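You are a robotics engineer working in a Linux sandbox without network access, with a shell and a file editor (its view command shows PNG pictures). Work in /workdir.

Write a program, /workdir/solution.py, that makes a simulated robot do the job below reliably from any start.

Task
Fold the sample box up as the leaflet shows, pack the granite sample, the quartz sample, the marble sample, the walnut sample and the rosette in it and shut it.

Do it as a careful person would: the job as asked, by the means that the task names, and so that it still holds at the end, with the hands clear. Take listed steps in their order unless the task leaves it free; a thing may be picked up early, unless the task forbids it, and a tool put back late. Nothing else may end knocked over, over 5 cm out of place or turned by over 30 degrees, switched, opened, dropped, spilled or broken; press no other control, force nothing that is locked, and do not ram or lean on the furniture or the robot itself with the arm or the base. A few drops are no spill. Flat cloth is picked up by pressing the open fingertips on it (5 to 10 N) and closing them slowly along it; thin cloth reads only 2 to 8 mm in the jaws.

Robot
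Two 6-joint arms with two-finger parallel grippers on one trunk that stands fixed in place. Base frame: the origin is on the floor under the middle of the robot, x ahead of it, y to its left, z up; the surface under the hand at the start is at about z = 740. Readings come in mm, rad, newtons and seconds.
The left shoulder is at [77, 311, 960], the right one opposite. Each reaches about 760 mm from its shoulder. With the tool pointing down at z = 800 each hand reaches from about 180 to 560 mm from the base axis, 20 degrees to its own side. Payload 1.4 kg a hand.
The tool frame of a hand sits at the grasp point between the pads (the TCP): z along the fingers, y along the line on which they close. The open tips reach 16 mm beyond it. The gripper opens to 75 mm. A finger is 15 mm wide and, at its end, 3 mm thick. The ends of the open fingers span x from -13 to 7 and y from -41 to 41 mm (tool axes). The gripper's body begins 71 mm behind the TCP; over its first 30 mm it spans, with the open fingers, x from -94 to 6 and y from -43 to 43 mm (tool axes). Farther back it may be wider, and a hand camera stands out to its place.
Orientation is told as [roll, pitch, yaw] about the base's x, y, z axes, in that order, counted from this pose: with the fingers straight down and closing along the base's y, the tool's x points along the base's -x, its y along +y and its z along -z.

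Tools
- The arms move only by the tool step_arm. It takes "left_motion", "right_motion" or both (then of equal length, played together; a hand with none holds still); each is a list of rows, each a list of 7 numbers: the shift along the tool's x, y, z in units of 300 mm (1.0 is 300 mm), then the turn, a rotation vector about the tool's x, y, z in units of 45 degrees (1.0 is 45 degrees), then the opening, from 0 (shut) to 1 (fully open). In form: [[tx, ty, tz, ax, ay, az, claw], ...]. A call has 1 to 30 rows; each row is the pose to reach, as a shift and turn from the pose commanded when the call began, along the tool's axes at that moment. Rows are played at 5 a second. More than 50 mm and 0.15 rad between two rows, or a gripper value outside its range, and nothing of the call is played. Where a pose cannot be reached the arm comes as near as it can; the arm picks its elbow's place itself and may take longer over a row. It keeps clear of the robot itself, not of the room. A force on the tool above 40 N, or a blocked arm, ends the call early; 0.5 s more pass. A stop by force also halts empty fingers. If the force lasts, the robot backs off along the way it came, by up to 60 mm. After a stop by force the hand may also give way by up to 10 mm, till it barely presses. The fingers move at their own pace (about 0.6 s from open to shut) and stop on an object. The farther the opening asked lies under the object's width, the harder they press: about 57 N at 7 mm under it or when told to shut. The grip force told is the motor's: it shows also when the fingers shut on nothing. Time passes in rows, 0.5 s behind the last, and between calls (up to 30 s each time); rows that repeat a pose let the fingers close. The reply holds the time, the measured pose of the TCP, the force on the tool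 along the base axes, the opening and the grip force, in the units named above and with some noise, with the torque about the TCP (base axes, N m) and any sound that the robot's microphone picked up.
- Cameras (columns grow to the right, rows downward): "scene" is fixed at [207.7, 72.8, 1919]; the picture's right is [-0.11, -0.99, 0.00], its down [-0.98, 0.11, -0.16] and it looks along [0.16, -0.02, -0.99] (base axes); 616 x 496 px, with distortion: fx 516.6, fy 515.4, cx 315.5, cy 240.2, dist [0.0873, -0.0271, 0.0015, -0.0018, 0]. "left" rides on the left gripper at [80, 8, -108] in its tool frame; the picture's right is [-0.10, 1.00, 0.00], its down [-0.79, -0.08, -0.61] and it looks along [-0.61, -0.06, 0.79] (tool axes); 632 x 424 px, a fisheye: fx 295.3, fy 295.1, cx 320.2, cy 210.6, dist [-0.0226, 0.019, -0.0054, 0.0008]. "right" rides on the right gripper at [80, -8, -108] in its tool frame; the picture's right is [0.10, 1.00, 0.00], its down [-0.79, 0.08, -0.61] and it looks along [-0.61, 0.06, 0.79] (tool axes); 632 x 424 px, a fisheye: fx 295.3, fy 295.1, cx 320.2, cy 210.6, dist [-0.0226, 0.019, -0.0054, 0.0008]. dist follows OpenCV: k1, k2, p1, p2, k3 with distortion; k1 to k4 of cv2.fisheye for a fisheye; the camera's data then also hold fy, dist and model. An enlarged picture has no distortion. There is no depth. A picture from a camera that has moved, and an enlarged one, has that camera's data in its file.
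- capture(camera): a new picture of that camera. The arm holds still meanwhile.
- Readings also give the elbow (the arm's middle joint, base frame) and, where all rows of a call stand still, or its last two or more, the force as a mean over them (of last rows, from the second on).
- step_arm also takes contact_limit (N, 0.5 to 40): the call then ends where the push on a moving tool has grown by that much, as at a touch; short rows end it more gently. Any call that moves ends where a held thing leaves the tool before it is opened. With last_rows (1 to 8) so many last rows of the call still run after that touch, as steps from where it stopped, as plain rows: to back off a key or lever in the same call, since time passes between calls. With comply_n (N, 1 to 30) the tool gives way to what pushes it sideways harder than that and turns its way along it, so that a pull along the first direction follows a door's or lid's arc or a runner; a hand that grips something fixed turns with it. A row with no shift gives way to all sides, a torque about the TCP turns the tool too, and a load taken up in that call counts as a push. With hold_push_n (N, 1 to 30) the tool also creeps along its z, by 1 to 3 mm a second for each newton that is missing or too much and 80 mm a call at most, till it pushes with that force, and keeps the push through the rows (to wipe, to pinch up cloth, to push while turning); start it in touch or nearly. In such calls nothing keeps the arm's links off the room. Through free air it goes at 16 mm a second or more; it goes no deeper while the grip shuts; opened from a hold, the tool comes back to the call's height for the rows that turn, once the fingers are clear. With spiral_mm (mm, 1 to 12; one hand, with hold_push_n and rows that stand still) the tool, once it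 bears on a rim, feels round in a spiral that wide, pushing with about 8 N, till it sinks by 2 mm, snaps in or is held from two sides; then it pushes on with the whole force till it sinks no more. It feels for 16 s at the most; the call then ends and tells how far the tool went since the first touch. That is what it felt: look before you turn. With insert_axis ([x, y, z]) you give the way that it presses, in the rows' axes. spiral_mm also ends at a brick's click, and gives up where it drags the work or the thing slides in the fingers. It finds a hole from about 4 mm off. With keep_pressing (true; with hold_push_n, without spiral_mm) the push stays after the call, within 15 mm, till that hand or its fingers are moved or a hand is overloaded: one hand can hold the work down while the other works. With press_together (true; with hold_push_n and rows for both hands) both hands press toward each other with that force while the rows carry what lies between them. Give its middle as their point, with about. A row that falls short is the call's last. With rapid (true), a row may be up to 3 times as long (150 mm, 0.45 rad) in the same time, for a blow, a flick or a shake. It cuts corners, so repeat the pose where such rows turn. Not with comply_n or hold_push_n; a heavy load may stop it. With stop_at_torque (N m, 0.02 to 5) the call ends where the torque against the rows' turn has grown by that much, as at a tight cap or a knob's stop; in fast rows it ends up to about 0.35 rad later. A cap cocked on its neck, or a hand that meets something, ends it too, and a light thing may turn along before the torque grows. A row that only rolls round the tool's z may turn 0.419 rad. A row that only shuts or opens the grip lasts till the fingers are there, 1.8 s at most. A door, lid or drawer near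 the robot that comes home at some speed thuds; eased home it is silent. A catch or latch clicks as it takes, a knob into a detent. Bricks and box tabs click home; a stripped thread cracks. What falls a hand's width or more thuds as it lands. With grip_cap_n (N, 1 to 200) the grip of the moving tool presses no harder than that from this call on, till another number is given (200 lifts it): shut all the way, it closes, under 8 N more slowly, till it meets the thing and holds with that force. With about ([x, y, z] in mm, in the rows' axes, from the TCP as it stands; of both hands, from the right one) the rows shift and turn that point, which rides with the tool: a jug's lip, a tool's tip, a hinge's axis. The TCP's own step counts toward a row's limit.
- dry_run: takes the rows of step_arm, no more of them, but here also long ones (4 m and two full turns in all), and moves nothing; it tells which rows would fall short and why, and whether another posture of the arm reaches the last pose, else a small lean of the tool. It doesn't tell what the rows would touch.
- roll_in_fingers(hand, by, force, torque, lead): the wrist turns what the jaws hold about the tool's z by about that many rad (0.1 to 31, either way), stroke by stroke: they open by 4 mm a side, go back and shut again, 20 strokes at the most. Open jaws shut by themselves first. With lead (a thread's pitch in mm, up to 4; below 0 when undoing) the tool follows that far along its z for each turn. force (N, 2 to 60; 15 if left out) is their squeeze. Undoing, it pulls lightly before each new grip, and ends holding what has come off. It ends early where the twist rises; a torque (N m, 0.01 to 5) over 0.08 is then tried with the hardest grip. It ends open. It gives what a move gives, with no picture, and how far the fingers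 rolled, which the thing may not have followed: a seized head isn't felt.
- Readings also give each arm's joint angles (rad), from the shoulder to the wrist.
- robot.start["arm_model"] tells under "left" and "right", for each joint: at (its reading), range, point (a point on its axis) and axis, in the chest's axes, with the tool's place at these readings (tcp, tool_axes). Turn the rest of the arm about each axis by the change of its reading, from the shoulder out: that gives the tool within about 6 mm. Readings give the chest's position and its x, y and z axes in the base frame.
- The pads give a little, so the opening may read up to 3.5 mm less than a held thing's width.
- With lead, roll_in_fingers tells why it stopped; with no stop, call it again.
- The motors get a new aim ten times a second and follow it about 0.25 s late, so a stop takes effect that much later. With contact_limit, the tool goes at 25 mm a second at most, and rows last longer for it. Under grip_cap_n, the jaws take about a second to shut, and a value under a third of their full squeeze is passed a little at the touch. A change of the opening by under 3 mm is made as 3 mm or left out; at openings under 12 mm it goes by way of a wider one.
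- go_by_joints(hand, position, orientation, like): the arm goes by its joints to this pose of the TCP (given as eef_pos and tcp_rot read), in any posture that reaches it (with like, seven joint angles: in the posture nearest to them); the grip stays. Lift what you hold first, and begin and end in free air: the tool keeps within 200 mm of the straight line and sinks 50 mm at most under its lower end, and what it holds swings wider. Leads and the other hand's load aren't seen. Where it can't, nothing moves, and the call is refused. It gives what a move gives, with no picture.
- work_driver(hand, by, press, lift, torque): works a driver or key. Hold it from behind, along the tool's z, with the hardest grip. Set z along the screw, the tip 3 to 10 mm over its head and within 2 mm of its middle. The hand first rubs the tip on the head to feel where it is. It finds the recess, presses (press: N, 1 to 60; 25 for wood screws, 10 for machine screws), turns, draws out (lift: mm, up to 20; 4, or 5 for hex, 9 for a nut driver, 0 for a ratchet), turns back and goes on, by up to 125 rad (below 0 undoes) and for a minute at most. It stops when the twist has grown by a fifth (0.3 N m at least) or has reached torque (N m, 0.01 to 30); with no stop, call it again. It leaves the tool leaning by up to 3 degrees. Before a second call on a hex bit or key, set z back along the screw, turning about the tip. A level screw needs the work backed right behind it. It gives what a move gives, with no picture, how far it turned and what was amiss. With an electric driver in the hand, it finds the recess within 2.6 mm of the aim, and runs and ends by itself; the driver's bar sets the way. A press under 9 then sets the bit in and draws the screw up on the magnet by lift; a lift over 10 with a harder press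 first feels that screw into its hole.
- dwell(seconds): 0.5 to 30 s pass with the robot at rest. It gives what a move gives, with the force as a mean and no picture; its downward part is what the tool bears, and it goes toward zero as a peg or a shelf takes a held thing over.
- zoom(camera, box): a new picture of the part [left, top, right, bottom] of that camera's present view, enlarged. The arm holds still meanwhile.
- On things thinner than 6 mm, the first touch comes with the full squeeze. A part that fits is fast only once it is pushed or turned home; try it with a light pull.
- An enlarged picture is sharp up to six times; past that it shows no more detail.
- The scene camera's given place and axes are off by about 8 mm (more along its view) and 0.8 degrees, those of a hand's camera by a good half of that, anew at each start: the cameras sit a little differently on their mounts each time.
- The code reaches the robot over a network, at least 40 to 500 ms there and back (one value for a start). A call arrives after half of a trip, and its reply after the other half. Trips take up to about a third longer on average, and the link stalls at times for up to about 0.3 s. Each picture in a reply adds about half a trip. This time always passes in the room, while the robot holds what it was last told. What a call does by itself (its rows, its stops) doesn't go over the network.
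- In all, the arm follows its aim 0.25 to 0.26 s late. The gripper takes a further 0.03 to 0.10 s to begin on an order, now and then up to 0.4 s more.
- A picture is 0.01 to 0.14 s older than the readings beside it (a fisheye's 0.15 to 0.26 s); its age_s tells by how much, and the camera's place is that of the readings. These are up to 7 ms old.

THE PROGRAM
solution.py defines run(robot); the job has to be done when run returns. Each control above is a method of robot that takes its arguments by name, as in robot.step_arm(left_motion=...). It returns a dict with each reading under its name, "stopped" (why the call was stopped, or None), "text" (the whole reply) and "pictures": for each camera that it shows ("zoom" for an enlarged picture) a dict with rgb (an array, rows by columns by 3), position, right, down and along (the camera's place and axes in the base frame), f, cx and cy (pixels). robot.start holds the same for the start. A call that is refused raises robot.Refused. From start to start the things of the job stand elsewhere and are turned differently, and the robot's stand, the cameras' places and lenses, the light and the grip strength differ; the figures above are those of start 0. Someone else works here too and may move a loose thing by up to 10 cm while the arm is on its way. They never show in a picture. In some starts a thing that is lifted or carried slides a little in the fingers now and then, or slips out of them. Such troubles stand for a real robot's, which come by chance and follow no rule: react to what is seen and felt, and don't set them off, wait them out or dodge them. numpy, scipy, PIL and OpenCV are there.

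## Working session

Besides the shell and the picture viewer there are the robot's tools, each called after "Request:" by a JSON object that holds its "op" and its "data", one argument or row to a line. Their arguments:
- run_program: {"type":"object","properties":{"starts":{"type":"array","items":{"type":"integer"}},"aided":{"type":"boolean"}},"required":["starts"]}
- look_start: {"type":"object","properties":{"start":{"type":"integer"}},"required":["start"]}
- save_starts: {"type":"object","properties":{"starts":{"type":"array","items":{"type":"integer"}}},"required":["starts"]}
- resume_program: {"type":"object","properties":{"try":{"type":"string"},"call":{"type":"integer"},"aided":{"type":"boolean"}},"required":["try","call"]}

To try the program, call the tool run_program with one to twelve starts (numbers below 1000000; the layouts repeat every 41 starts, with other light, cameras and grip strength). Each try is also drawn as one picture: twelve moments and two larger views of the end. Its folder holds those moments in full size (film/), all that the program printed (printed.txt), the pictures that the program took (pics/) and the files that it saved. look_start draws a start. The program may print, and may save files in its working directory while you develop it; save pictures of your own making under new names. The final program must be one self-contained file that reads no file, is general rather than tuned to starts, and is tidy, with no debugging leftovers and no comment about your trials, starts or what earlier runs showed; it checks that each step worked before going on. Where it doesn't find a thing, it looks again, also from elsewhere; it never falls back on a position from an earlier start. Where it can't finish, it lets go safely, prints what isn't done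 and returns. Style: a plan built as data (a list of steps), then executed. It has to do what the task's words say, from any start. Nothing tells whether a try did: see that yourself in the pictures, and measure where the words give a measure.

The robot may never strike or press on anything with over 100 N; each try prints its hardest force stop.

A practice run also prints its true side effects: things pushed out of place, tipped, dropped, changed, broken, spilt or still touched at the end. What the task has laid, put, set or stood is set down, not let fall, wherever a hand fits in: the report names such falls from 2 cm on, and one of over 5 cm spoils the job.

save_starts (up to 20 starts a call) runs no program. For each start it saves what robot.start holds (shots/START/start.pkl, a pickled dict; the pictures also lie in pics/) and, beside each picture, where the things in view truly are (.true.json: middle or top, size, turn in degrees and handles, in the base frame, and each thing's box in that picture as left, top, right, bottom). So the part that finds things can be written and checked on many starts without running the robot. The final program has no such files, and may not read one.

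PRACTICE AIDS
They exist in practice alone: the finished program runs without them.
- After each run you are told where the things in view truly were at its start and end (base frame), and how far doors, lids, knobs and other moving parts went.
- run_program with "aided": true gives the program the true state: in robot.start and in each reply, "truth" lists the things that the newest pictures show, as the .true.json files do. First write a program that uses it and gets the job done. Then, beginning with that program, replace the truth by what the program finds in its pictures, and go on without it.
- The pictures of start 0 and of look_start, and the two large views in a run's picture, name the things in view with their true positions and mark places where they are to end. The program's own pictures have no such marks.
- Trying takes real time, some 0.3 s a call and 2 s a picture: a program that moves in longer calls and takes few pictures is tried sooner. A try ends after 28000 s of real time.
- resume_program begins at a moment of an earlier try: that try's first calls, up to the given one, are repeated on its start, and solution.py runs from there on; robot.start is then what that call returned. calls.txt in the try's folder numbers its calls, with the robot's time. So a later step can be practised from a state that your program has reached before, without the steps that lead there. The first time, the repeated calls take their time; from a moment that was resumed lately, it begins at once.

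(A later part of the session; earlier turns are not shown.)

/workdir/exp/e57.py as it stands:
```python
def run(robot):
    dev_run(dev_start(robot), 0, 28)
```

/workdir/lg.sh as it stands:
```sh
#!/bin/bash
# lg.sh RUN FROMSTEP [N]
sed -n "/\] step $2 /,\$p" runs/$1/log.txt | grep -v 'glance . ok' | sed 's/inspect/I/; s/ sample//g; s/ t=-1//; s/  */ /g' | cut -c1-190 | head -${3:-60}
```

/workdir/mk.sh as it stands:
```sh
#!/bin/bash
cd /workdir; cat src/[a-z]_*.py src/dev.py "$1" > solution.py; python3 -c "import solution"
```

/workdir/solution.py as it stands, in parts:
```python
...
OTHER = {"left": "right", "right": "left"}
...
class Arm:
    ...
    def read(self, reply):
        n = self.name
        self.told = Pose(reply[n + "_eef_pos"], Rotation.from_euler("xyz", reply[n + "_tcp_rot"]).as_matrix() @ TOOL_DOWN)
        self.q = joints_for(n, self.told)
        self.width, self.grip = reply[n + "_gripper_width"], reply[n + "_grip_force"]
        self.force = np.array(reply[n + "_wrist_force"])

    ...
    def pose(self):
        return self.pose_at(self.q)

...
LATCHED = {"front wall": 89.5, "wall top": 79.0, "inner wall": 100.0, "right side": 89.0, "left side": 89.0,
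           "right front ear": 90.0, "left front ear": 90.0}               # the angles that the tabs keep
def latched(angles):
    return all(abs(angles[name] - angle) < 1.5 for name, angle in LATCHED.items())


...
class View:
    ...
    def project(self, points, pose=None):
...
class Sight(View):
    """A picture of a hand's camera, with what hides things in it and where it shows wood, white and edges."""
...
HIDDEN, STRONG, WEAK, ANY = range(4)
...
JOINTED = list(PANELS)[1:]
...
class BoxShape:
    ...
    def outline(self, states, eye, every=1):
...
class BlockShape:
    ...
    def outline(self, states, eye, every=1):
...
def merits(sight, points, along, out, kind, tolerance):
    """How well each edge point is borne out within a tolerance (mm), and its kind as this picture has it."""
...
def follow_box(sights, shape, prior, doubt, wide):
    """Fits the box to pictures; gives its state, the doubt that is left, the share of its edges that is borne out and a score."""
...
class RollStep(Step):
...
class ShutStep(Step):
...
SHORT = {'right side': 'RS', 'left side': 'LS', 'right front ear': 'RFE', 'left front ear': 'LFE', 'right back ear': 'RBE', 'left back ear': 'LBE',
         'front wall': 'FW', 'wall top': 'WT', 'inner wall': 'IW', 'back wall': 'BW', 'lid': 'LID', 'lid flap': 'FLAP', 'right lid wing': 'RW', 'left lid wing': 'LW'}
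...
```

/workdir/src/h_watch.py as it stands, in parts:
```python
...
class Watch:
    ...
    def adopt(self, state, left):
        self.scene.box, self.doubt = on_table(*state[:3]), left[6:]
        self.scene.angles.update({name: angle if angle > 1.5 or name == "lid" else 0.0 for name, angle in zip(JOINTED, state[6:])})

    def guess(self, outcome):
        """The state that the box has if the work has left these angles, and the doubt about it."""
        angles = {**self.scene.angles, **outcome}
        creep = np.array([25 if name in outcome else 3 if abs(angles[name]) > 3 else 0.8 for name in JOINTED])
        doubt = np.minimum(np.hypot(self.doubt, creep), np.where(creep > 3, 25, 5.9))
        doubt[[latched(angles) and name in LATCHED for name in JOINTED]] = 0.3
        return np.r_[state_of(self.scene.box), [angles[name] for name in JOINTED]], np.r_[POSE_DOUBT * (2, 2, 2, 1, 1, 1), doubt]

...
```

```bash
cd /workdir; python3 - <<'E'
s=open('src/h_watch.py').read()
s=s.replace('''for name, angle in zip(JOINTED, state[6:])})
''','''for name, angle in zip(JOINTED, state[6:])})
        if latched(self.scene.angles):
            self.scene.angles.update(LATCHED)
''',1)
open('src/h_watch.py','w').write(s)
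E
./mk.sh exp/e57.py
cat > tmp/rl.py <<'E'
# run-log loader: L = Looks('100_start43'); d = L.load(591); d['sight']
import sys, glob, pickle, os
sys.path.insert(0, '/workdir')
import solution as S
from solution import *
class U(pickle.Unpickler):
    def persistent_load(self, i): return None if i in ('robot', 'shape') else getattr(S, i)
class Looks:
    def __init__(s, run):
        s.dir = '/workdir/runs/' + run
        s.calls = sorted(int(f.split('_')[-1][:-4]) for f in glob.glob(s.dir + '/look_*.pkl'))
        pics = sorted((f for f in glob.glob(s.dir + '/pics/*.png') if 'zoom' not in f and '/000_' not in f), key=lambda f: int(os.path.basename(f).split('_')[0]))
        s.pics = dict(zip(s.calls, pics[-len(s.calls):]))
    def load(s, n):
        d = U(open(s.dir + '/look_%03d.pkl' % n, 'rb')).load()
        d['picture']['rgb'] = cv2.imread(s.pics[n])[..., ::-1].copy(); arms = d['scene'].arms
        d['sight'] = Sight(d['picture'], arms[d['hand']], arms[OTHER[d['hand']]])
        d['now'] = {t['name'][11:]: t['now'] for t in d['truth'] if 'now' in t}
        return d
    def state(s, n): return U(open(s.dir + '/state_%d.pkl' % n, 'rb')).load()[0]
def overlay(sight,shape,state,k=1,tol=1.2):
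    im=cv2.resize(sight.rgb[...,::-1].copy(),None,fx=k,fy=k,interpolation=cv2.INTER_CUBIC)
    o=shape.outline(state[None],sight.pose.p); m,kind=merits(sight,*o,tol); uv=sight.project(o[0][0])
    for u,mm,kk in zip(uv,m[0],kind[0]):
        if kk: cv2.circle(im,(int((u[0]+.5)*k*16-8),int((u[1]+.5)*k*16-8)),20,((0,200,0) if mm>.4 else (0,0,255)) if kk!=WEAK else ((255,200,0) if mm>.3 else (255,0,255)),-1,cv2.LINE_AA,4)
    return im
def brief(state): return ' '.join('%s=%.0f' % (SHORT[n], a) for n, a in zip(JOINTED, state[6:]) if abs(a) > 1.5)
E
cat > tmp/hyp.py <<'E'
exec(open('/workdir/tmp/rl.py').read())
shut = lambda A: [{n: A[n] for n in ('back wall', 'lid', 'lid flap')}, {"back wall": 86, "lid": 70, "lid flap": 76}, ShutStep().leaves]
roll = lambda A: [{n: A[n] for n in LATCHED}, RollStep().leaves]
for run, st, end, H in (('100_start43', 564, 591, shut), ('100_start49', 557, 583, shut), ('100_start43', 435, 501, roll), ('100_start59', 494, 603, roll), ('100_start59', 494, 708, roll)):
    L = Looks(run); job = L.state(st); ns = [n for n in L.calls if n <= end][-3:]; D = [L.load(n) for n in ns]
    job.scene.box = D[0]['scene'].box; job.shape = BoxShape(job.scene)
    if H is shut: job.scene.angles.update(LATCHED)
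    print(run, ns, {SHORT[k]: round(v) for d in D for k, v in d['now'].items() if k in SHORT})
    for pair in (D[:2], D[1:]):
        for o in H(job.scene.angles):
            t = time.time(); state, left, share, score = follow_box([d['sight'] for d in pair], job.shape, *job.guess(o), True)
            print('   %.0f %.2f %.0fs' % (score, share, time.time() - t), brief(state))
E
python3 tmp/hyp.py
```

```text
100_start43 [584, 587, 591] {'RW': 90, 'RS': 89, 'RBE': 85, 'RFE': 90, 'WT': 79, 'LID': 8, 'IW': 100, 'FLAP': 71, 'FW': 90, 'BW': 41, 'LFE': 90, 'LS': 89, 'LBE': 85}
   161 0.79 3s FW=89 WT=79 IW=100 BW=41 LID=7 FLAP=71 RS=89 RFE=90 RBE=85 RW=89 LS=89 LFE=90 LBE=85 LW=93
   -30 0.20 3s FW=89 WT=79 IW=100 BW=102 LID=75 FLAP=38 RS=89 RFE=90 RBE=84 RW=85 LS=89 LFE=90 LBE=84 LW=93
   28 0.51 3s FW=89 WT=79 IW=100 BW=105 LID=73 FLAP=44 RS=89 RFE=90 RBE=84 RW=81 LS=89 LFE=90 LBE=83 LW=93
   130 0.78 3s FW=90 WT=79 IW=100 BW=40 LID=7 FLAP=70 RS=89 RFE=90 RBE=85 RW=89 LS=89 LFE=90 LBE=84 LW=93
   -28 0.27 3s FW=89 WT=79 IW=100 BW=88 LID=66 FLAP=79 RS=89 RFE=90 RBE=84 RW=85 LS=89 LFE=90 LBE=84 LW=93
   79 0.69 2s FW=90 WT=79 IW=100 BW=99 LID=79 FLAP=87 RS=89 RFE=90 RBE=84 RW=80 LS=89 LFE=90 LBE=84 LW=90
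100_start49 [577, 580, 583] {'RS': 89, 'RW': 94, 'RBE': 85, 'RFE': 90, 'WT': 78, 'LID': 8, 'IW': 101, 'BW': 41, 'FW': 90, 'LFE': 90}
   125 0.76 3s FW=89 WT=79 IW=100 BW=41 LID=8 FLAP=73 RS=89 RFE=90 RBE=84 RW=92 LS=89 LFE=90 LBE=86 LW=93
   5 0.41 2s FW=89 WT=79 IW=100 BW=85 LID=103 FLAP=76 RS=89 RFE=90 RBE=85 RW=93 LS=89 LFE=90 LBE=86 LW=92
   76 0.68 2s FW=89 WT=79 IW=100 BW=94 LID=102 FLAP=88 RS=89 RFE=90 RBE=85 RW=95 LS=89 LFE=90 LBE=85 LW=92
   96 0.68 3s FW=89 WT=79 IW=100 BW=41 LID=8 FLAP=73 RS=89 RFE=90 RBE=83 RW=92 LS=89 LFE=90 LBE=86 LW=95
   -38 0.20 2s FW=90 WT=79 IW=100 BW=86 LID=71 FLAP=69 RS=89 RFE=90 RBE=85 RW=92 LS=89 LFE=90 LBE=86 LW=92
   57 0.66 2s FW=90 WT=79 IW=100 BW=101 LID=83 FLAP=74 RS=89 RFE=90 RBE=84 RW=93 LS=89 LFE=90 LBE=86 LW=92
100_start43 [495, 498, 501] {'WT': 79, 'LFE': 90, 'LS': 89, 'IW': 100, 'FW': 90, 'LBE': 85, 'RFE': 90, 'RS': 89, 'BW': 38, 'RBE': 84, 'RW': 86, 'FLAP': 71, 'LID': -1}
   153 0.79 3s FW=90 WT=115 IW=64 BW=38 LID=-2 FLAP=72 RS=87 RFE=81 RBE=86 RW=85 LS=89 LFE=81 LBE=85 LW=93
   180 0.82 2s FW=90 WT=79 IW=100 BW=38 LID=-2 FLAP=72 RS=89 RFE=90 RBE=86 RW=85 LS=89 LFE=90 LBE=85 LW=92
   140 0.70 3s FW=88 WT=131 IW=62 BW=38 FLAP=70 RS=87 RFE=79 RBE=86 RW=84 LS=87 LFE=95 LBE=85 LW=93
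   148 0.74 2s FW=89 WT=79 IW=100 BW=37 FLAP=70 RS=89 RFE=90 RBE=83 RW=85 LS=89 LFE=90 LBE=84 LW=94
100_start59 [596, 600, 603] {'RW': 89, 'RBE': 74, 'IW': 66, 'RS': 66, 'LID': -1, 'BW': 37, 'FLAP': 70, 'RFE': 80, 'LBE': 74, 'LW': 92}
   117 0.71 3s FW=71 WT=-7 IW=29 BW=37 FLAP=67 RS=64 RFE=79 RBE=73 RW=89 LS=68 LFE=70 LBE=73 LW=92
   48 0.45 2s FW=90 WT=79 IW=100 BW=37 LID=-2 FLAP=68 RS=89 RFE=90 RBE=84 RW=89 LS=89 LFE=90 LBE=85 LW=93
   173 0.79 3s FW=53 WT=34 IW=62 BW=37 LID=-2 FLAP=72 RS=64 RFE=81 RBE=73 RW=89 LS=71 LFE=72 LBE=73 LW=93
   50 0.45 2s FW=89 WT=79 IW=100 BW=36 FLAP=71 RS=89 RFE=90 RBE=79 RW=89 LS=89 LFE=90 LBE=83 LW=93
100_start59 [701, 704, 708] {'IW': 66, 'LBE': 74, 'LS': 71, 'LFE': 75, 'BW': 36, 'LW': 92, 'WT': 30, 'RBE': 74, 'LID': -1, 'RFE': 78, 'FW': 54, 'RS': 68, 'RW': 89}
   145 0.75 4s FW=56 WT=25 IW=70 BW=36 LID=-2 FLAP=71 RS=66 RFE=79 RBE=74 RW=88 LS=71 LFE=73 LBE=73 LW=92
   16 0.41 5s FW=89 WT=79 IW=100 BW=37 LID=-2 FLAP=70 RS=89 RFE=90 RBE=70 RW=88 LS=89 LFE=90 LBE=80 LW=93
   139 0.70 3s FW=57 WT=27 IW=66 BW=36 FLAP=73 RS=65 RFE=79 RBE=74 RW=87 LS=70 LFE=79 LBE=74 LW=95
   21 0.43 4s FW=90 WT=79 IW=100 BW=38 LID=-2 FLAP=72 RS=89 RFE=90 RBE=72 RW=85 LS=89 LFE=90 LBE=77 LW=95
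```

Request:
{"op": "run_program", "data": {
  "starts": [43,59,60,61,79,41,42,44],
  "aided": true
}}

```text
start 43: the program ran to its end; ended at 612 s after 285 calls; force stops 0; side effects: none; picture: runs/101_start43/film.png
truly, at the start (base frame, mm): sample box middle [510.0, -197.0, 741.0], turned 176.0 degrees; granite sample middle [393.0, 96.0, 750.0], turned -98.0 degrees; sample box inside top [509.0, -199.0, 743.0], turned 176.0 degrees; quartz sample middle [525.0, 65.0, 750.0], turned 88.0 degrees; marble sample middle [514.0, 279.0, 750.0], turned -26.0 degrees; walnut sample middle [402.0, 227.0, 749.0], turned 169.0 degrees; rosette middle [464.0, 150.0, 750.0], turned 1.0 degrees; sample box right front ear middle [395.0, -82.0, 741.0], turned to -0.0 degrees (shut 90.0, open 0.0); sample box right side middle [388.0, -189.0, 741.0], turned to 0.0 degrees (shut 90.0, open 0.0); sample box right back ear middle [381.0, -296.0, 741.0], turned to 0.0 degrees (shut 90.0, open 0.0); sample box front wall middle [517.0, -90.0, 741.0], turned to -0.0 degrees (shut 90.0, open 0.0); sample box wall top middle [518.0, -61.0, 741.0], turned to -0.0 degrees (shut 90.0, open 0.0); sample box inner wall middle [520.0, -33.0, 741.0], turned to -0.0 degrees (shut 90.0, open 0.0); sample box back wall middle [503.0, -304.0, 741.0], turned to -0.0 degrees (shut 90.0, open 0.0); sample box right lid wing middle [384.0, -402.0, 741.0], turned to 0.0 degrees (shut 90.0, open 0.0); sample box left front ear middle [638.0, -98.0, 741.0], turned to -0.0 degrees (shut 90.0, open 0.0)
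truly, at the end (base frame, mm): sample box middle [362.0, -121.0, 742.0], turned 150.0 degrees; granite sample middle [393.0, 96.0, 750.0], turned -98.0 degrees; sample box inside top [361.0, -122.0, 743.0], turned 150.0 degrees; quartz sample middle [525.0, 65.0, 750.0], turned 88.0 degrees; marble sample middle [514.0, 279.0, 750.0], turned -26.0 degrees; walnut sample middle [402.0, 227.0, 749.0], turned 169.0 degrees; rosette middle [464.0, 150.0, 750.0], turned 1.0 degrees; sample box left side middle [453.0, -174.0, 766.0], turned to 69.6 degrees (shut 90.0, open 0.0); sample box left back ear middle [400.0, -266.0, 765.0], turned to 0.1 degrees (shut 90.0, open 0.0); sample box left front ear middle [507.0, -80.0, 765.0], turned to 0.2 degrees (shut 90.0, open 0.0); sample box right side middle [271.0, -68.0, 766.0], turned to 70.9 degrees (shut 90.0, open 0.0); sample box back wall middle [308.0, -214.0, 741.0], turned to 0.0 degrees (shut 90.0, open 0.0); sample box front wall middle [416.0, -28.0, 742.0], turned to -0.0 degrees (shut 90.0, open 0.0); sample box inner wall middle [437.0, 9.0, 765.0], turned to 64.5 degrees (shut 90.0, open 0.0); sample box wall top middle [430.0, -3.0, 742.0], turned to 1.1 degrees (shut 90.0, open 0.0); sample box right back ear middle [218.0, -161.0, 766.0], turned to -0.0 degrees (shut 90.0, open 0.0)
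truly, parts that move: sample box right front ear turns from 90 (shut) to 0 (open) degrees: -0 at the start, -0 to -0 on the way, -0 at the end; sample box right side turns from 90 (shut) to 0 (open) degrees: 0 at the start, 0 to 123.9 on the way, 70.9 at the end; sample box right back ear turns from 90 (shut) to 0 (open) degrees: 0 at the start, 0 to 0 on the way, -0 at the end; sample box front wall turns from 90 (shut) to 0 (open) degrees: -0 at the start, -0.1 to 0.9 on the way, -0 at the end; sample box wall top turns from 90 (shut) to 0 (open) degrees: -0 at the start, -0.4 to 10.1 on the way, 1.1 at the end; sample box inner wall turns from 90 (shut) to 0 (open) degrees: -0 at the start, -0 to 113.5 on the way, 64.5 at the end; sample box back wall turns from 90 (shut) to 0 (open) degrees: -0 at the start, -0.4 to -0 on the way, 0 at the end; sample box right lid wing turns from 90 (shut) to 0 (open) degrees: 0 at the start, 0 to 161.4 on the way, 93.4 at the end
abort 13 crease the left lid wing well Trouble('failed')

start 59: the program ran to its end; ended at 1143 s after 459 calls; force stops 1, the hardest at 40 N; side effects: none; picture: runs/101_start59/film.png
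truly, at the start (base frame, mm): sample box middle [499.0, -53.0, 742.0], turned 179.0 degrees; granite sample middle [313.0, 83.0, 750.0], turned -51.0 degrees; sample box inside top [499.0, -54.0, 743.0], turned 179.0 degrees; quartz sample middle [679.0, 190.0, 750.0], turned 63.0 degrees; marble sample middle [461.0, 176.0, 750.0], turned 135.0 degrees; walnut sample middle [347.0, 202.0, 749.0], turned 5.0 degrees; rosette middle [499.0, 283.0, 750.0], turned -90.0 degrees; sample box right side middle [376.0, -50.0, 742.0], turned to -0.0 degrees (shut 90.0, open 0.0); sample box right front ear middle [379.0, 58.0, 742.0], turned to -0.0 degrees (shut 90.0, open 0.0); sample box right back ear middle [374.0, -156.0, 742.0], turned to 0.0 degrees (shut 90.0, open 0.0); sample box inner wall middle [503.0, 112.0, 741.0], turned to 0.0 degrees (shut 90.0, open 0.0); sample box wall top middle [502.0, 83.0, 742.0], turned to 0.0 degrees (shut 90.0, open 0.0); sample box front wall middle [501.0, 55.0, 742.0], turned to -0.0 degrees (shut 90.0, open 0.0); sample box right lid wing middle [382.0, -262.0, 741.0], turned to 0.0 degrees (shut 90.0, open 0.0); sample box back wall middle [496.0, -160.0, 742.0], turned to -0.0 degrees (shut 90.0, open 0.0); sample box lid middle [493.0, -262.0, 741.0], turned to 0.0 degrees (shut 90.0, open 0.0)
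truly, at the end (base frame, mm): sample box middle [375.0, -235.0, 741.0], turned -171.0 degrees; granite sample middle [435.0, 228.0, 750.0], turned -54.0 degrees; sample box inside top [376.0, -236.0, 743.0], turned -171.0 degrees; quartz sample middle [679.0, 190.0, 750.0], turned 63.0 degrees; marble sample middle [388.0, 304.0, 750.0], turned 135.0 degrees; walnut sample middle [347.0, 202.0, 749.0], turned 5.0 degrees; rosette middle [499.0, 283.0, 750.0], turned -90.0 degrees; sample box right lid wing middle [314.0, -428.0, 829.0], turned to 90.5 degrees (shut 90.0, open 0.0); sample box lid flap middle [416.0, -480.0, 872.0], turned to 70.1 degrees (shut 90.0, open 0.0); sample box lid middle [406.0, -421.0, 811.0], turned to -2.8 degrees (shut 90.0, open 0.0); sample box right back ear middle [309.0, -333.0, 776.0], turned to 73.8 degrees (shut 90.0, open 0.0); sample box back wall middle [392.0, -336.0, 756.0], turned to 34.7 degrees (shut 90.0, open 0.0); sample box inner wall middle [351.0, -87.0, 765.0], turned to 64.2 degrees (shut 90.0, open 0.0); sample box left lid wing middle [495.0, -398.0, 829.0], turned to 91.5 degrees (shut 90.0, open 0.0); sample box right side middle [270.0, -252.0, 765.0], turned to 67.4 degrees (shut 90.0, open 0.0); sample box wall top middle [353.0, -100.0, 742.0], turned to 1.0 degrees (shut 90.0, open 0.0)
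truly, parts that move: sample box right side turns from 90 (shut) to 0 (open) degrees: -0 at the start, -0 to 123.1 on the way, 67.4 at the end; sample box right front ear turns from 90 (shut) to 0 (open) degrees: -0 at the start, -0 to 107.4 on the way, 61.2 at the end; sample box right back ear turns from 90 (shut) to 0 (open) degrees: 0 at the start, 0 to 127 on the way, 73.8 at the end; sample box inner wall turns from 90 (shut) to 0 (open) degrees: 0 at the start, 0 to 113.1 on the way, 64.2 at the end; sample box wall top turns from 90 (shut) to 0 (open) degrees: 0 at the start, -0.4 to 10 on the way, 1 at the end; sample box front wall turns from 90 (shut) to 0 (open) degrees: -0 at the start, -0.5 to 1 on the way, 0.4 at the end; sample box right lid wing turns from 90 (shut) to 0 (open) degrees: 0 at the start, 0 to 156.2 on the way, 90.5 at the end; sample box back wall turns from 90 (shut) to 0 (open) degrees: -0 at the start, -0.9 to 79.9 on the way, 34.7 at the end
abort 21 fold the back wall up Trouble('no hand has room for it')

start 60: the program ran to its end; ended at 2148 s after 927 calls; force stops 0; side effects: none; picture: runs/101_start60/film.png
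truly, at the start (base frame, mm): sample box middle [347.0, -330.0, 741.0], turned 153.0 degrees; granite sample middle [423.0, 189.0, 750.0], turned -116.0 degrees; sample box inside top [346.0, -332.0, 743.0], turned 153.0 degrees; quartz sample middle [366.0, -33.0, 750.0], turned -141.0 degrees; marble sample middle [363.0, 86.0, 750.0], turned 58.0 degrees; walnut sample middle [243.0, 105.0, 749.0], turned 69.0 degrees; rosette middle [211.0, -1.0, 750.0], turned -175.0 degrees; sample box front wall middle [396.0, -235.0, 741.0], turned to -0.0 degrees (shut 90.0, open 0.0); sample box right side middle [238.0, -274.0, 741.0], turned to 0.0 degrees (shut 90.0, open 0.0); sample box wall top middle [409.0, -209.0, 741.0], turned to -0.0 degrees (shut 90.0, open 0.0); sample box back wall middle [298.0, -425.0, 741.0], turned to -0.0 degrees (shut 90.0, open 0.0); sample box left side middle [455.0, -386.0, 741.0], turned to 0.0 degrees (shut 90.0, open 0.0); sample box right front ear middle [287.0, -179.0, 741.0], turned to -0.0 degrees (shut 90.0, open 0.0); sample box inner wall middle [422.0, -184.0, 741.0], turned to -0.0 degrees (shut 90.0, open 0.0); sample box right back ear middle [189.0, -369.0, 741.0], turned to 0.0 degrees (shut 90.0, open 0.0); sample box left front ear middle [504.0, -290.0, 741.0], turned to -0.0 degrees (shut 90.0, open 0.0)
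truly, at the end (base frame, mm): sample box middle [439.0, 60.0, 741.0], turned -176.0 degrees; granite sample middle [499.0, 26.0, 753.0], turned -175.0 degrees; sample box inside top [439.0, 58.0, 743.0], turned -176.0 degrees; quartz sample middle [386.0, 14.0, 753.0], turned -82.0 degrees; marble sample middle [442.0, 20.0, 753.0], turned -174.0 degrees; walnut sample middle [477.0, 90.0, 752.0], turned -176.0 degrees; rosette middle [392.0, 83.0, 753.0], turned -173.0 degrees; sample box right lid wing middle [361.0, -115.0, 841.0], turned to 98.0 degrees (shut 90.0, open 0.0); sample box wall top middle [433.0, 138.0, 793.0], turned to 78.4 degrees (shut 90.0, open 0.0); sample box inner wall middle [434.0, 134.0, 769.0], turned to 100.6 degrees (shut 90.0, open 0.0); sample box front wall middle [433.0, 141.0, 767.0], turned to 89.6 degrees (shut 90.0, open 0.0); sample box lid middle [451.0, -119.0, 824.0], turned to -0.1 degrees (shut 90.0, open 0.0); sample box lid flap middle [455.0, -170.0, 893.0], turned to 69.0 degrees (shut 90.0, open 0.0); sample box right side middle [342.0, 53.0, 767.0], turned to 89.6 degrees (shut 90.0, open 0.0); sample box right back ear middle [376.0, -25.0, 767.0], turned to 85.8 degrees (shut 90.0, open 0.0); sample box back wall middle [446.0, -41.0, 758.0], turned to 40.2 degrees (shut 90.0, open 0.0)
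truly, parts that move: sample box front wall turns from 90 (shut) to 0 (open) degrees: -0 at the start, -1.2 to 95.1 on the way, 89.6 at the end; sample box right side turns from 90 (shut) to 0 (open) degrees: 0 at the start, 0 to 122.1 on the way, 89.6 at the end; sample box wall top turns from 90 (shut) to 0 (open) degrees: -0 at the start, -3.2 to 79.7 on the way, 78.4 at the end; sample box back wall turns from 90 (shut) to 0 (open) degrees: -0 at the start, -0.6 to 91.9 on the way, 40.2 at the end; sample box left side turns from 90 (shut) to 0 (open) degrees: 0 at the start, 0 to 122.6 on the way, 88.8 at the end; sample box right front ear turns from 90 (shut) to 0 (open) degrees: -0 at the start, -0 to 109.6 on the way, 89.6 at the end; sample box inner wall turns from 90 (shut) to 0 (open) degrees: -0 at the start, -0 to 123.6 on the way, 100.6 at the end; sample box right back ear turns from 90 (shut) to 0 (open) degrees: 0 at the start, 0 to 126.7 on the way, 85.8 at the end
abort 29 shut the lid TypeError("can't multiply sequence by non-int of type 'numpy.bool'")

start 61: the program ran to its end; ended at 1801 s after 832 calls; force stops 4, the hardest at 48 N; side effects: none; picture: runs/101_start61/film.png
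truly, at the start (base frame, mm): sample box middle [286.0, -107.0, 741.0], turned 172.0 degrees; granite sample middle [475.0, 129.0, 750.0], turned -13.0 degrees; sample box inside top [286.0, -109.0, 743.0], turned 172.0 degrees; quartz sample middle [295.0, 166.0, 750.0], turned -98.0 degrees; marble sample middle [356.0, 245.0, 750.0], turned -117.0 degrees; walnut sample middle [204.0, 168.0, 749.0], turned 145.0 degrees; rosette middle [237.0, 291.0, 750.0], turned -150.0 degrees; sample box front wall middle [301.0, -1.0, 741.0], turned to -0.0 degrees (shut 90.0, open 0.0); sample box wall top middle [305.0, 27.0, 741.0], turned to -0.0 degrees (shut 90.0, open 0.0); sample box inner wall middle [309.0, 56.0, 741.0], turned to -0.0 degrees (shut 90.0, open 0.0); sample box right front ear middle [180.0, 16.0, 741.0], turned to -0.0 degrees (shut 90.0, open 0.0); sample box right side middle [165.0, -91.0, 741.0], turned to 0.0 degrees (shut 90.0, open 0.0); sample box left front ear middle [422.0, -17.0, 741.0], turned to -0.0 degrees (shut 90.0, open 0.0); sample box left side middle [407.0, -124.0, 741.0], turned to 0.0 degrees (shut 90.0, open 0.0); sample box back wall middle [272.0, -214.0, 741.0], turned to -0.0 degrees (shut 90.0, open 0.0); sample box right back ear middle [151.0, -197.0, 741.0], turned to 0.0 degrees (shut 90.0, open 0.0)
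truly, at the end (base frame, mm): sample box middle [443.0, -143.0, 741.0], turned -159.0 degrees; granite sample middle [532.0, 142.0, 750.0], turned -12.0 degrees; sample box inside top [444.0, -145.0, 743.0], turned -159.0 degrees; quartz sample middle [295.0, 166.0, 750.0], turned -98.0 degrees; marble sample middle [356.0, 245.0, 750.0], turned -117.0 degrees; walnut sample middle [204.0, 168.0, 749.0], turned 145.0 degrees; rosette middle [237.0, 291.0, 750.0], turned -150.0 degrees; sample box wall top middle [415.0, -70.0, 793.0], turned to 90.3 degrees (shut 90.0, open 0.0); sample box inner wall middle [416.0, -74.0, 767.0], turned to 88.9 degrees (shut 90.0, open 0.0); sample box right side middle [353.0, -178.0, 767.0], turned to 91.2 degrees (shut 90.0, open 0.0); sample box front wall middle [414.0, -67.0, 767.0], turned to 89.5 degrees (shut 90.0, open 0.0); sample box right back ear middle [409.0, -242.0, 766.0], turned to 86.8 degrees (shut 90.0, open 0.0); sample box left side middle [533.0, -109.0, 767.0], turned to 91.2 degrees (shut 90.0, open 0.0); sample box back wall middle [480.0, -241.0, 753.0], turned to 25.7 degrees (shut 90.0, open 0.0); sample box left back ear middle [535.0, -194.0, 766.0], turned to 86.7 degrees (shut 90.0, open 0.0); sample box right lid wing middle [424.0, -357.0, 814.0], turned to 83.9 degrees (shut 90.0, open 0.0)
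truly, parts that move: sample box front wall turns from 90 (shut) to 0 (open) degrees: -0 at the start, -0.9 to 95.9 on the way, 89.5 at the end; sample box wall top turns from 90 (shut) to 0 (open) degrees: -0 at the start, -1.4 to 93.9 on the way, 90.3 at the end; sample box inner wall turns from 90 (shut) to 0 (open) degrees: -0 at the start, -0 to 122.3 on the way, 88.9 at the end; sample box right front ear turns from 90 (shut) to 0 (open) degrees: -0 at the start, -0 to 109.1 on the way, 89.6 at the end; sample box right side turns from 90 (shut) to 0 (open) degrees: 0 at the start, 0 to 123.7 on the way, 91.2 at the end; sample box left front ear turns from 90 (shut) to 0 (open) degrees: -0 at the start, -0 to 109.3 on the way, 89.6 at the end; sample box left side turns from 90 (shut) to 0 (open) degrees: 0 at the start, 0 to 123.8 on the way, 91.2 at the end; sample box back wall turns from 90 (shut) to 0 (open) degrees: -0 at the start, -0.6 to 91 on the way, 25.7 at the end
abort 23 roll the inner wall in Trouble('failed')

start 79: the program ran to its end; ended at 1609 s after 713 calls; force stops 0; side effects: none; picture: runs/101_start79/film.png
truly, at the start (base frame, mm): sample box middle [499.0, -128.0, 741.0], turned 170.0 degrees; granite sample middle [527.0, 274.0, 750.0], turned 164.0 degrees; sample box inside top [499.0, -130.0, 743.0], turned 170.0 degrees; quartz sample middle [629.0, 127.0, 750.0], turned 37.0 degrees; marble sample middle [526.0, 96.0, 750.0], turned 88.0 degrees; walnut sample middle [409.0, 179.0, 749.0], turned 102.0 degrees; rosette middle [388.0, 62.0, 750.0], turned 117.0 degrees; sample box right side middle [379.0, -107.0, 741.0], turned to 0.0 degrees (shut 90.0, open 0.0); sample box right front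 ear middle [397.0, -2.0, 741.0], turned to -0.0 degrees (shut 90.0, open 0.0); sample box right back ear middle [361.0, -213.0, 741.0], turned to 0.0 degrees (shut 90.0, open 0.0); sample box front wall middle [517.0, -23.0, 741.0], turned to -0.0 degrees (shut 90.0, open 0.0); sample box back wall middle [481.0, -234.0, 741.0], turned to -0.0 degrees (shut 90.0, open 0.0); sample box inner wall middle [527.0, 34.0, 741.0], turned to -0.0 degrees (shut 90.0, open 0.0); sample box right lid wing middle [353.0, -319.0, 741.0], turned to 0.0 degrees (shut 90.0, open 0.0); sample box wall top middle [522.0, 6.0, 741.0], turned to -0.0 degrees (shut 90.0, open 0.0); sample box lid middle [463.0, -335.0, 741.0], turned to 0.0 degrees (shut 90.0, open 0.0)
truly, at the end (base frame, mm): sample box middle [371.0, -64.0, 741.0], turned -126.0 degrees; granite sample middle [434.0, -35.0, 753.0], turned 145.0 degrees; sample box inside top [372.0, -65.0, 743.0], turned -126.0 degrees; quartz sample middle [363.0, -134.0, 753.0], turned 144.0 degrees; marble sample middle [400.0, -83.0, 753.0], turned -35.0 degrees; walnut sample middle [373.0, -16.0, 752.0], turned 54.0 degrees; rosette middle [324.0, -81.0, 753.0], turned 144.0 degrees; sample box right lid wing middle [430.0, -220.0, 857.0], turned to 91.8 degrees (shut 90.0, open 0.0); sample box wall top middle [307.0, -18.0, 793.0], turned to 79.8 degrees (shut 90.0, open 0.0); sample box lid flap middle [516.0, -170.0, 927.0], turned to 70.6 degrees (shut 90.0, open 0.0); sample box inner wall middle [310.0, -20.0, 769.0], turned to 99.2 degrees (shut 90.0, open 0.0); sample box front wall middle [305.0, -16.0, 767.0], turned to 89.5 degrees (shut 90.0, open 0.0); sample box lid middle [497.0, -156.0, 844.0], turned to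 15.2 degrees (shut 90.0, open 0.0); sample box right front ear middle [268.0, -73.0, 768.0], turned to 89.6 degrees (shut 90.0, open 0.0); sample box left front ear middle [347.0, 37.0, 768.0], turned to 89.6 degrees (shut 90.0, open 0.0); sample box right side middle [314.0, -143.0, 767.0], turned to 88.7 degrees (shut 90.0, open 0.0)
truly, parts that move: sample box right side turns from 90 (shut) to 0 (open) degrees: 0 at the start, 0 to 123.1 on the way, 88.7 at the end; sample box right front ear turns from 90 (shut) to 0 (open) degrees: -0 at the start, -0 to 108.8 on the way, 89.6 at the end; sample box right back ear turns from 90 (shut) to 0 (open) degrees: 0 at the start, 0 to 126.3 on the way, 88.2 at the end; sample box front wall turns from 90 (shut) to 0 (open) degrees: -0 at the start, -1 to 96.1 on the way, 89.5 at the end; sample box back wall turns from 90 (shut) to 0 (open) degrees: -0 at the start, -0.4 to 91.1 on the way, 72.4 at the end; sample box inner wall turns from 90 (shut) to 0 (open) degrees: -0 at the start, -0 to 122.9 on the way, 99.2 at the end; sample box right lid wing turns from 90 (shut) to 0 (open) degrees: 0 at the start, 0 to 158.5 on the way, 91.8 at the end; sample box wall top turns from 90 (shut) to 0 (open) degrees: -0 at the start, -2.9 to 80 on the way, 79.8 at the end
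abort 29 shut the lid TypeError("can't multiply sequence by non-int of type 'numpy.bool'")

start 41: the program ran to its end; ended at 236 s after 124 calls; force stops 0; side effects: none; picture: runs/101_start41/film.png
truly, at the start (base frame, mm): sample box middle [399.0, -193.0, 741.0], turned -167.0 degrees; granite sample middle [539.0, 104.0, 750.0], turned -14.0 degrees; sample box inside top [400.0, -194.0, 743.0], turned -167.0 degrees; quartz sample middle [652.0, 25.0, 750.0], turned 80.0 degrees; marble sample middle [311.0, 48.0, 750.0], turned 41.0 degrees; walnut sample middle [427.0, 92.0, 749.0], turned 48.0 degrees; rosette middle [589.0, 204.0, 750.0], turned -133.0 degrees; sample box right front ear middle [256.0, -117.0, 741.0], turned to -0.0 degrees (shut 90.0, open 0.0); sample box wall top middle [368.0, -60.0, 741.0], turned to -0.0 degrees (shut 90.0, open 0.0); sample box front wall middle [374.0, -89.0, 741.0], turned to -0.0 degrees (shut 90.0, open 0.0); sample box inner wall middle [361.0, -33.0, 741.0], turned to -0.0 degrees (shut 90.0, open 0.0); sample box right side middle [281.0, -221.0, 741.0], turned to 0.0 degrees (shut 90.0, open 0.0); sample box right back ear middle [306.0, -325.0, 741.0], turned to 0.0 degrees (shut 90.0, open 0.0); sample box left front ear middle [493.0, -60.0, 741.0], turned to -0.0 degrees (shut 90.0, open 0.0); sample box back wall middle [424.0, -297.0, 741.0], turned to -0.0 degrees (shut 90.0, open 0.0); sample box left side middle [518.0, -164.0, 741.0], turned to 0.0 degrees (shut 90.0, open 0.0)
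truly, at the end (base frame, mm): sample box middle [399.0, -193.0, 742.0], turned -166.0 degrees; granite sample middle [344.0, 256.0, 750.0], turned -15.0 degrees; sample box inside top [399.0, -194.0, 743.0], turned -166.0 degrees; quartz sample middle [537.0, 120.0, 750.0], turned 80.0 degrees; marble sample middle [434.0, 308.0, 750.0], turned 48.0 degrees; walnut sample middle [500.0, 221.0, 749.0], turned 49.0 degrees; rosette middle [589.0, 204.0, 750.0], turned -133.0 degrees; sample box right lid wing middle [341.0, -426.0, 742.0], turned to 0.0 degrees (shut 90.0, open 0.0); sample box inner wall middle [359.0, -33.0, 742.0], turned to -0.0 degrees (shut 90.0, open 0.0); sample box right back ear middle [306.0, -326.0, 742.0], turned to 0.0 degrees (shut 90.0, open 0.0); sample box wall top middle [366.0, -60.0, 742.0], turned to -0.0 degrees (shut 90.0, open 0.0); sample box lid middle [449.0, -396.0, 742.0], turned to -0.0 degrees (shut 90.0, open 0.0); sample box left front ear middle [490.0, -59.0, 749.0], turned to 0.0 degrees (shut 90.0, open 0.0); sample box lid flap middle [472.0, -491.0, 742.0], turned to 0.0 degrees (shut 90.0, open 0.0); sample box front wall middle [373.0, -89.0, 742.0], turned to 0.0 degrees (shut 90.0, open 0.0); sample box right side middle [280.0, -222.0, 742.0], turned to 0.0 degrees (shut 90.0, open 0.0)
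truly, parts that move: sample box right front ear turns from 90 (shut) to 0 (open) degrees: -0 at the start, -0 to -0 on the way, 0 at the end; sample box wall top turns from 90 (shut) to 0 (open) degrees: -0 at the start, -0 to -0 on the way, -0 at the end; sample box front wall turns from 90 (shut) to 0 (open) degrees: -0 at the start, -0 to 0.1 on the way, 0 at the end; sample box inner wall turns from 90 (shut) to 0 (open) degrees: -0 at the start, -0 to -0 on the way, -0 at the end; sample box right side turns from 90 (shut) to 0 (open) degrees: 0 at the start, 0 to 0 on the way, 0 at the end; sample box right back ear turns from 90 (shut) to 0 (open) degrees: 0 at the start, 0 to 0 on the way, 0 at the end; sample box left front ear turns from 90 (shut) to 0 (open) degrees: -0 at the start, -0 to -0 on the way, 0 at the end; sample box back wall turns from 90 (shut) to 0 (open) degrees: -0 at the start, -0 to -0 on the way, 0 at the end
abort 1 fold the left side up Trouble('no hand has room for it')

start 42: the program ran to its end; ended at 1447 s after 652 calls; force stops 0; side effects: none; picture: runs/101_start42/film.png
truly, at the start (base frame, mm): sample box middle [479.0, -241.0, 741.0], turned 165.0 degrees; granite sample middle [481.0, 31.0, 750.0], turned -164.0 degrees; sample box inside top [479.0, -242.0, 743.0], turned 165.0 degrees; quartz sample middle [320.0, 148.0, 750.0], turned 55.0 degrees; marble sample middle [589.0, 171.0, 750.0], turned 19.0 degrees; walnut sample middle [569.0, 89.0, 749.0], turned 3.0 degrees; rosette middle [418.0, 136.0, 750.0], turned 13.0 degrees; sample box right side middle [361.0, -210.0, 741.0], turned to 0.0 degrees (shut 90.0, open 0.0); sample box right front ear middle [388.0, -106.0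, 741.0], turned to -0.0 degrees (shut 90.0, open 0.0); sample box front wall middle [506.0, -137.0, 741.0], turned to -0.0 degrees (shut 90.0, open 0.0); sample box right back ear middle [334.0, -314.0, 741.0], turned to 0.0 degrees (shut 90.0, open 0.0); sample box wall top middle [513.0, -109.0, 741.0], turned to -0.0 degrees (shut 90.0, open 0.0); sample box inner wall middle [520.0, -81.0, 741.0], turned to -0.0 degrees (shut 90.0, open 0.0); sample box back wall middle [452.0, -345.0, 741.0], turned to -0.0 degrees (shut 90.0, open 0.0); sample box left side middle [597.0, -271.0, 741.0], turned to 0.0 degrees (shut 90.0, open 0.0); sample box left front ear middle [624.0, -167.0, 741.0], turned to -0.0 degrees (shut 90.0, open 0.0)
truly, at the end (base frame, mm): sample box middle [385.0, -78.0, 741.0], turned -141.0 degrees; granite sample middle [451.0, -68.0, 753.0], turned 129.0 degrees; sample box inside top [386.0, -79.0, 743.0], turned -141.0 degrees; quartz sample middle [362.0, -140.0, 753.0], turned 40.0 degrees; marble sample middle [401.0, -107.0, 753.0], turned -141.0 degrees; walnut sample middle [396.0, -31.0, 752.0], turned -141.0 degrees; rosette middle [336.0, -85.0, 753.0], turned 40.0 degrees; sample box wall top middle [336.0, -17.0, 793.0], turned to 79.0 degrees (shut 90.0, open 0.0); sample box front wall middle [333.0, -15.0, 767.0], turned to 89.6 degrees (shut 90.0, open 0.0); sample box lid flap middle [341.0, -24.0, 772.0], turned to 87.3 degrees (shut 90.0, open 0.0); sample box inner wall middle [338.0, -20.0, 769.0], turned to 100.1 degrees (shut 90.0, open 0.0); sample box right back ear middle [383.0, -182.0, 767.0], turned to 89.4 degrees (shut 90.0, open 0.0); sample box right front ear middle [284.0, -60.0, 767.0], turned to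 89.6 degrees (shut 90.0, open 0.0); sample box right lid wing middle [317.0, -140.0, 773.0], turned to 89.6 degrees (shut 90.0, open 0.0); sample box lid middle [390.0, -84.0, 793.0], turned to 92.4 degrees (shut 90.0, open 0.0); sample box right side middle [311.0, -140.0, 767.0], turned to 89.5 degrees (shut 90.0, open 0.0)
truly, parts that move: sample box right side turns from 90 (shut) to 0 (open) degrees: 0 at the start, 0 to 122.4 on the way, 89.5 at the end; sample box right front ear turns from 90 (shut) to 0 (open) degrees: -0 at the start, -0 to 109.5 on the way, 89.6 at the end; sample box front wall turns from 90 (shut) to 0 (open) degrees: -0 at the start, -0.3 to 92.7 on the way, 89.6 at the end; sample box right back ear turns from 90 (shut) to 0 (open) degrees: 0 at the start, 0 to 126.9 on the way, 89.4 at the end; sample box wall top turns from 90 (shut) to 0 (open) degrees: -0 at the start, -1.1 to 79.9 on the way, 79 at the end; sample box inner wall turns from 90 (shut) to 0 (open) degrees: -0 at the start, -0 to 124 on the way, 100.1 at the end; sample box back wall turns from 90 (shut) to 0 (open) degrees: -0 at the start, -0.5 to 91.7 on the way, 87.5 at the end; sample box left side turns from 90 (shut) to 0 (open) degrees: 0 at the start, 0 to 122.8 on the way, 88.6 at the end
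abort 29 shut the lid TypeError("can't multiply sequence by non-int of type 'numpy.bool'")

start 44: the program ran to its end; ended at 1537 s after 647 calls; force stops 0; side effects: none; picture: runs/101_start44/film.png
truly, at the start (base frame, mm): sample box middle [317.0, -68.0, 741.0], turned 171.0 degrees; granite sample middle [216.0, 153.0, 750.0], turned -175.0 degrees; sample box inside top [317.0, -70.0, 743.0], turned 171.0 degrees; quartz sample middle [343.0, 202.0, 750.0], turned -17.0 degrees; marble sample middle [447.0, 250.0, 750.0], turned 132.0 degrees; walnut sample middle [296.0, 288.0, 749.0], turned -76.0 degrees; rosette middle [565.0, 312.0, 750.0], turned -79.0 degrees; sample box right side middle [196.0, -48.0, 741.0], turned to 0.0 degrees (shut 90.0, open 0.0); sample box front wall middle [334.0, 38.0, 741.0], turned to -0.0 degrees (shut 90.0, open 0.0); sample box right front ear middle [214.0, 58.0, 741.0], turned to -0.0 degrees (shut 90.0, open 0.0); sample box wall top middle [339.0, 67.0, 741.0], turned to -0.0 degrees (shut 90.0, open 0.0); sample box back wall middle [300.0, -174.0, 741.0], turned to -0.0 degrees (shut 90.0, open 0.0); sample box right back ear middle [180.0, -154.0, 741.0], turned to 0.0 degrees (shut 90.0, open 0.0); sample box inner wall middle [343.0, 95.0, 741.0], turned to -0.0 degrees (shut 90.0, open 0.0); sample box left side middle [438.0, -87.0, 741.0], turned to 0.0 degrees (shut 90.0, open 0.0); sample box left front ear middle [455.0, 19.0, 741.0], turned to -0.0 degrees (shut 90.0, open 0.0)
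truly, at the end (base frame, mm): sample box middle [403.0, -60.0, 741.0], turned -160.0 degrees; granite sample middle [216.0, 153.0, 750.0], turned -175.0 degrees; sample box inside top [403.0, -61.0, 743.0], turned -160.0 degrees; quartz sample middle [368.0, 146.0, 750.0], turned -21.0 degrees; marble sample middle [447.0, 250.0, 750.0], turned 132.0 degrees; walnut sample middle [296.0, 288.0, 749.0], turned -76.0 degrees; rosette middle [565.0, 312.0, 750.0], turned -79.0 degrees; sample box wall top middle [376.0, 14.0, 793.0], turned to 76.8 degrees (shut 90.0, open 0.0); sample box left front ear middle [439.0, 37.0, 768.0], turned to 89.6 degrees (shut 90.0, open 0.0); sample box left side middle [494.0, -26.0, 767.0], turned to 88.7 degrees (shut 90.0, open 0.0); sample box inner wall middle [377.0, 10.0, 769.0], turned to 102.2 degrees (shut 90.0, open 0.0); sample box front wall middle [374.0, 17.0, 767.0], turned to 89.6 degrees (shut 90.0, open 0.0); sample box left back ear middle [495.0, -112.0, 768.0], turned to 84.6 degrees (shut 90.0, open 0.0); sample box right side middle [312.0, -94.0, 767.0], turned to 88.7 degrees (shut 90.0, open 0.0); sample box back wall middle [438.0, -155.0, 758.0], turned to 39.1 degrees (shut 90.0, open 0.0); sample box left lid wing middle [546.0, -190.0, 839.0], turned to 97.8 degrees (shut 90.0, open 0.0)
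truly, parts that move: sample box right side turns from 90 (shut) to 0 (open) degrees: 0 at the start, 0 to 122.1 on the way, 88.7 at the end; sample box front wall turns from 90 (shut) to 0 (open) degrees: -0 at the start, -0.3 to 93.4 on the way, 89.6 at the end; sample box right front ear turns from 90 (shut) to 0 (open) degrees: -0 at the start, -0 to 109.4 on the way, 89.6 at the end; sample box wall top turns from 90 (shut) to 0 (open) degrees: -0 at the start, -1.2 to 79.9 on the way, 76.8 at the end; sample box back wall turns from 90 (shut) to 0 (open) degrees: -0 at the start, -0.2 to 92 on the way, 39.1 at the end; sample box right back ear turns from 90 (shut) to 0 (open) degrees: 0 at the start, 0 to 126.7 on the way, 84.6 at the end; sample box inner wall turns from 90 (shut) to 0 (open) degrees: -0 at the start, -0 to 124.8 on the way, 102.2 at the end; sample box left side turns from 90 (shut) to 0 (open) degrees: 0 at the start, 0 to 122.6 on the way, 88.7 at the end
abort 23 roll the inner wall in Trouble('failed')
```

```bash
cd /workdir; sort -k2 -n tmp/mem.txt | tail -2;  ./lg.sh 101_start43 13 12; ./lg.sh 101_start59 18 20 | grep -v spot; ./lg.sh 101_start41 0 12 | grep -v spot; ./lg.sh 101_start44 23 200 | grep -v '#[0-9]* [lr] :' | head -20;  ./lg.sh 101_start61 23 200 | grep -v '#[0-9]* [lr] :' | head -12
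```

```text
18:47 2160 1.03 17
18:47 2199 2.11 17
[248 cpu=63] step 13 crease the left lid wing well
 begin r Flatten(side=1,tilt=0)
 #256 I x1 box [ 396. -163. 170.] err -1,-1/0.1 LW=62
[256 cpu=64] step 13 crease the left lid wing well (try 2)
 begin r Flatten(side=1,tilt=0)
 #264 I x1 box [ 381. -149. 162.] err 0,-1/0.1 LW=60
[264 cpu=66] step 13 crease the left lid wing well (try 3)
 begin r Flatten(side=1,tilt=0)
 #272 I x1 box [ 369. -135. 154.] err 1,-1/0.4 LW=58
[272 cpu=68] step 13 crease the left lid wing well (try 4)
 begin r Flatten(side=1,tilt=0)
 <275 step_arm ['r'] 22 rows: None | right hand out of reach, approached as far as the arm can: row 14 (row>
[366 cpu=162] step 18 fold the right back ear in
 begin r Twist(side=-1,tilt=15,end=1,rest=72,star=0,top=127) Hold(pres=18)
 #381 I x1 box [ 377. -156. -140.] err 3,2/0.3 RBE=74(74)
[381 cpu=164] step 19 fold the left back ear in
 carry r 67 [ 377. -156. -140.] -> [ 407. -191. -35.]
 #389 I x1 box [ 411. -192. -35.] err 4,-2/0.4
 begin l Twist(side=1,tilt=15,end=-1,rest=71,star=0,top=127) Hold(pres=18)
 #404 I x1 box [ 410. -195. -36.] err 4,-5/-0.1 LBE=74(74)
[404 cpu=207] step 20 lift the back wall
 carry r 66 [ 410. -195. -36.] -> [ 380. -230. -171.]
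 #413 I x1 box [ 376. -231. -170.] err 1,3/0.4
 begin r Heave(sign=-1,came=-1,tilt=20,slan=98,rest=92,back=0,lid=-0) Hold(pres=18)
 #428 I x1 box [ 373. -232. -170.] err 3,4/0.8 BW=33(35)
[428 cpu=237] step 21 fold the back wall up
 slide granite (np.float64(207.80920947129405),) True
 slide granite (np.float64(229.07063254538474),) True
[67 cpu=18] step 0 fold the left side up
 begin r Flip(side=1,tilt=0,span=52)
 <73 step_arm ['r'] 4 rows: stopped in row 4 (right hand): the arm was blocked (hand on | >
 #79 I x1 box [ 398. -197. -166.] err 3,2/-0.9 LS=11
[79 cpu=19] step 0 fold the left side up (try 2)
 begin r Flip(side=1,tilt=0,span=52)
 <85 step_arm ['r'] 4 rows: stopped in row 4 (right hand): the arm was blocked; the comm | >
 #91 I x1 box [ 400. -193. -166.] err 1,-2/-0.8 LS=17(18)
[91 cpu=21] step 1 fold the left side up
 slide marble (np.float64(166.37650751876834),) True
[451 cpu=203] step 23 roll the inner wall in
 carry l 43 [ 377. -51. -161.] -> [ 407. -51. -146.]
 #458 I x1 box [ 407. -52. -147.] err -2,-2/0.4 FW=29(37!) IW=70(50!)
 carry r 13 [ 407. -51. -146.] -> [ 407. -51. -161.]
 #466 I x1 box [ 408. -53. -162.] err -0,-3/0.4 IW=67(50!) FLAP=126(71!)
 #471 glance l FAILED moved 0,0/-0.0 err 0,-3/0.2
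 #474 I x1 box [ 409. -54. -162.] err -1,-2/0.6
 begin l Roll(side=1,alon=42,tilt=-12,rest=16) Hold(pres=27)
 <522 dwell [] 0 rows: None | heard: click, click>
 #539 I x4 box [ 414. -61. -162.] err -1,-3/0.0 FW=85(90) WT=84(79!) IW=104(100) RS=90(89) RFE=90(90) RBE=90(85!) LS=88(89) LFE=92(90)
[539 cpu=271] step 23 roll the inner wall in (try 2)
 begin l Roll(side=1,alon=42,tilt=0,rest=60) Hold(pres=27)
 #574 I x3 box [ 415. -65. -161.] err -1,-0/-0.2 FW=89(90) WT=87(78!) IW=101(101)
[574 cpu=285] step 23 roll the inner wall in (try 3)
 #579 glance l FAILED moved 0,0/0.0 err 1,-2/-0.1
 #582 I x1 box [ 416. -64. -161.] err -3,-0/-0.3 WT=88(78!)
 begin l Roll(side=1,alon=42,tilt=-12,rest=60) Hold(pres=27)
 #609 I x3 box [ 418. -66. -160.] err -4,1/0.6 FW=89(90) WT=87(77!) IW=101(102) FLAP=125(71!)
[609 cpu=304] step 23 roll the inner wall in (try 4)
 #615 glance l FAILED moved 0,0/-0.0 err -0,-1/0.1
[490 cpu=185] step 23 roll the inner wall in
 carry r 37 [414. -83. 15.] -> [ 444. -328. 90.]
 #498 I x1 box [ 444. -334. 89.] err -2,1/0.3
 carry r 9 [ 444. -328. 90.] -> [ 414. -153. -150.]
 #506 I x1 box [ 413. -155. -151.] err -1,-1/0.3
 begin l Roll(side=-1,alon=-58,tilt=12,rest=32) Hold(pres=27)
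 #633 I x3 box [ 411. -148. -151.] err -1,-4/-0.3 FW=55(90!) WT=18(82!) IW=54(98!) RS=87 RFE=61(90!) LS=88(89) LFE=86(90)
[633 cpu=223] step 23 roll the inner wall in (try 2)
 #636 glance r FAILED moved 0,-0/-0.0 err -1,-4/-0.3
 #639 I x1 box [ 413. -154. -151.] err -0,2/-0.3 WT=0(82!) FLAP=120(70!) RFE=62(90!)
 begin l Roll(side=-1,alon=-58,tilt=0,rest=55) Hold(pres=27)
 #668 I x3 box [ 413. -151. -151.] err -1,-1/-0.1 FW=95(90!) WT=13(81!) IW=39(98!) RFE=64(90!) LFE=84(90!)
```

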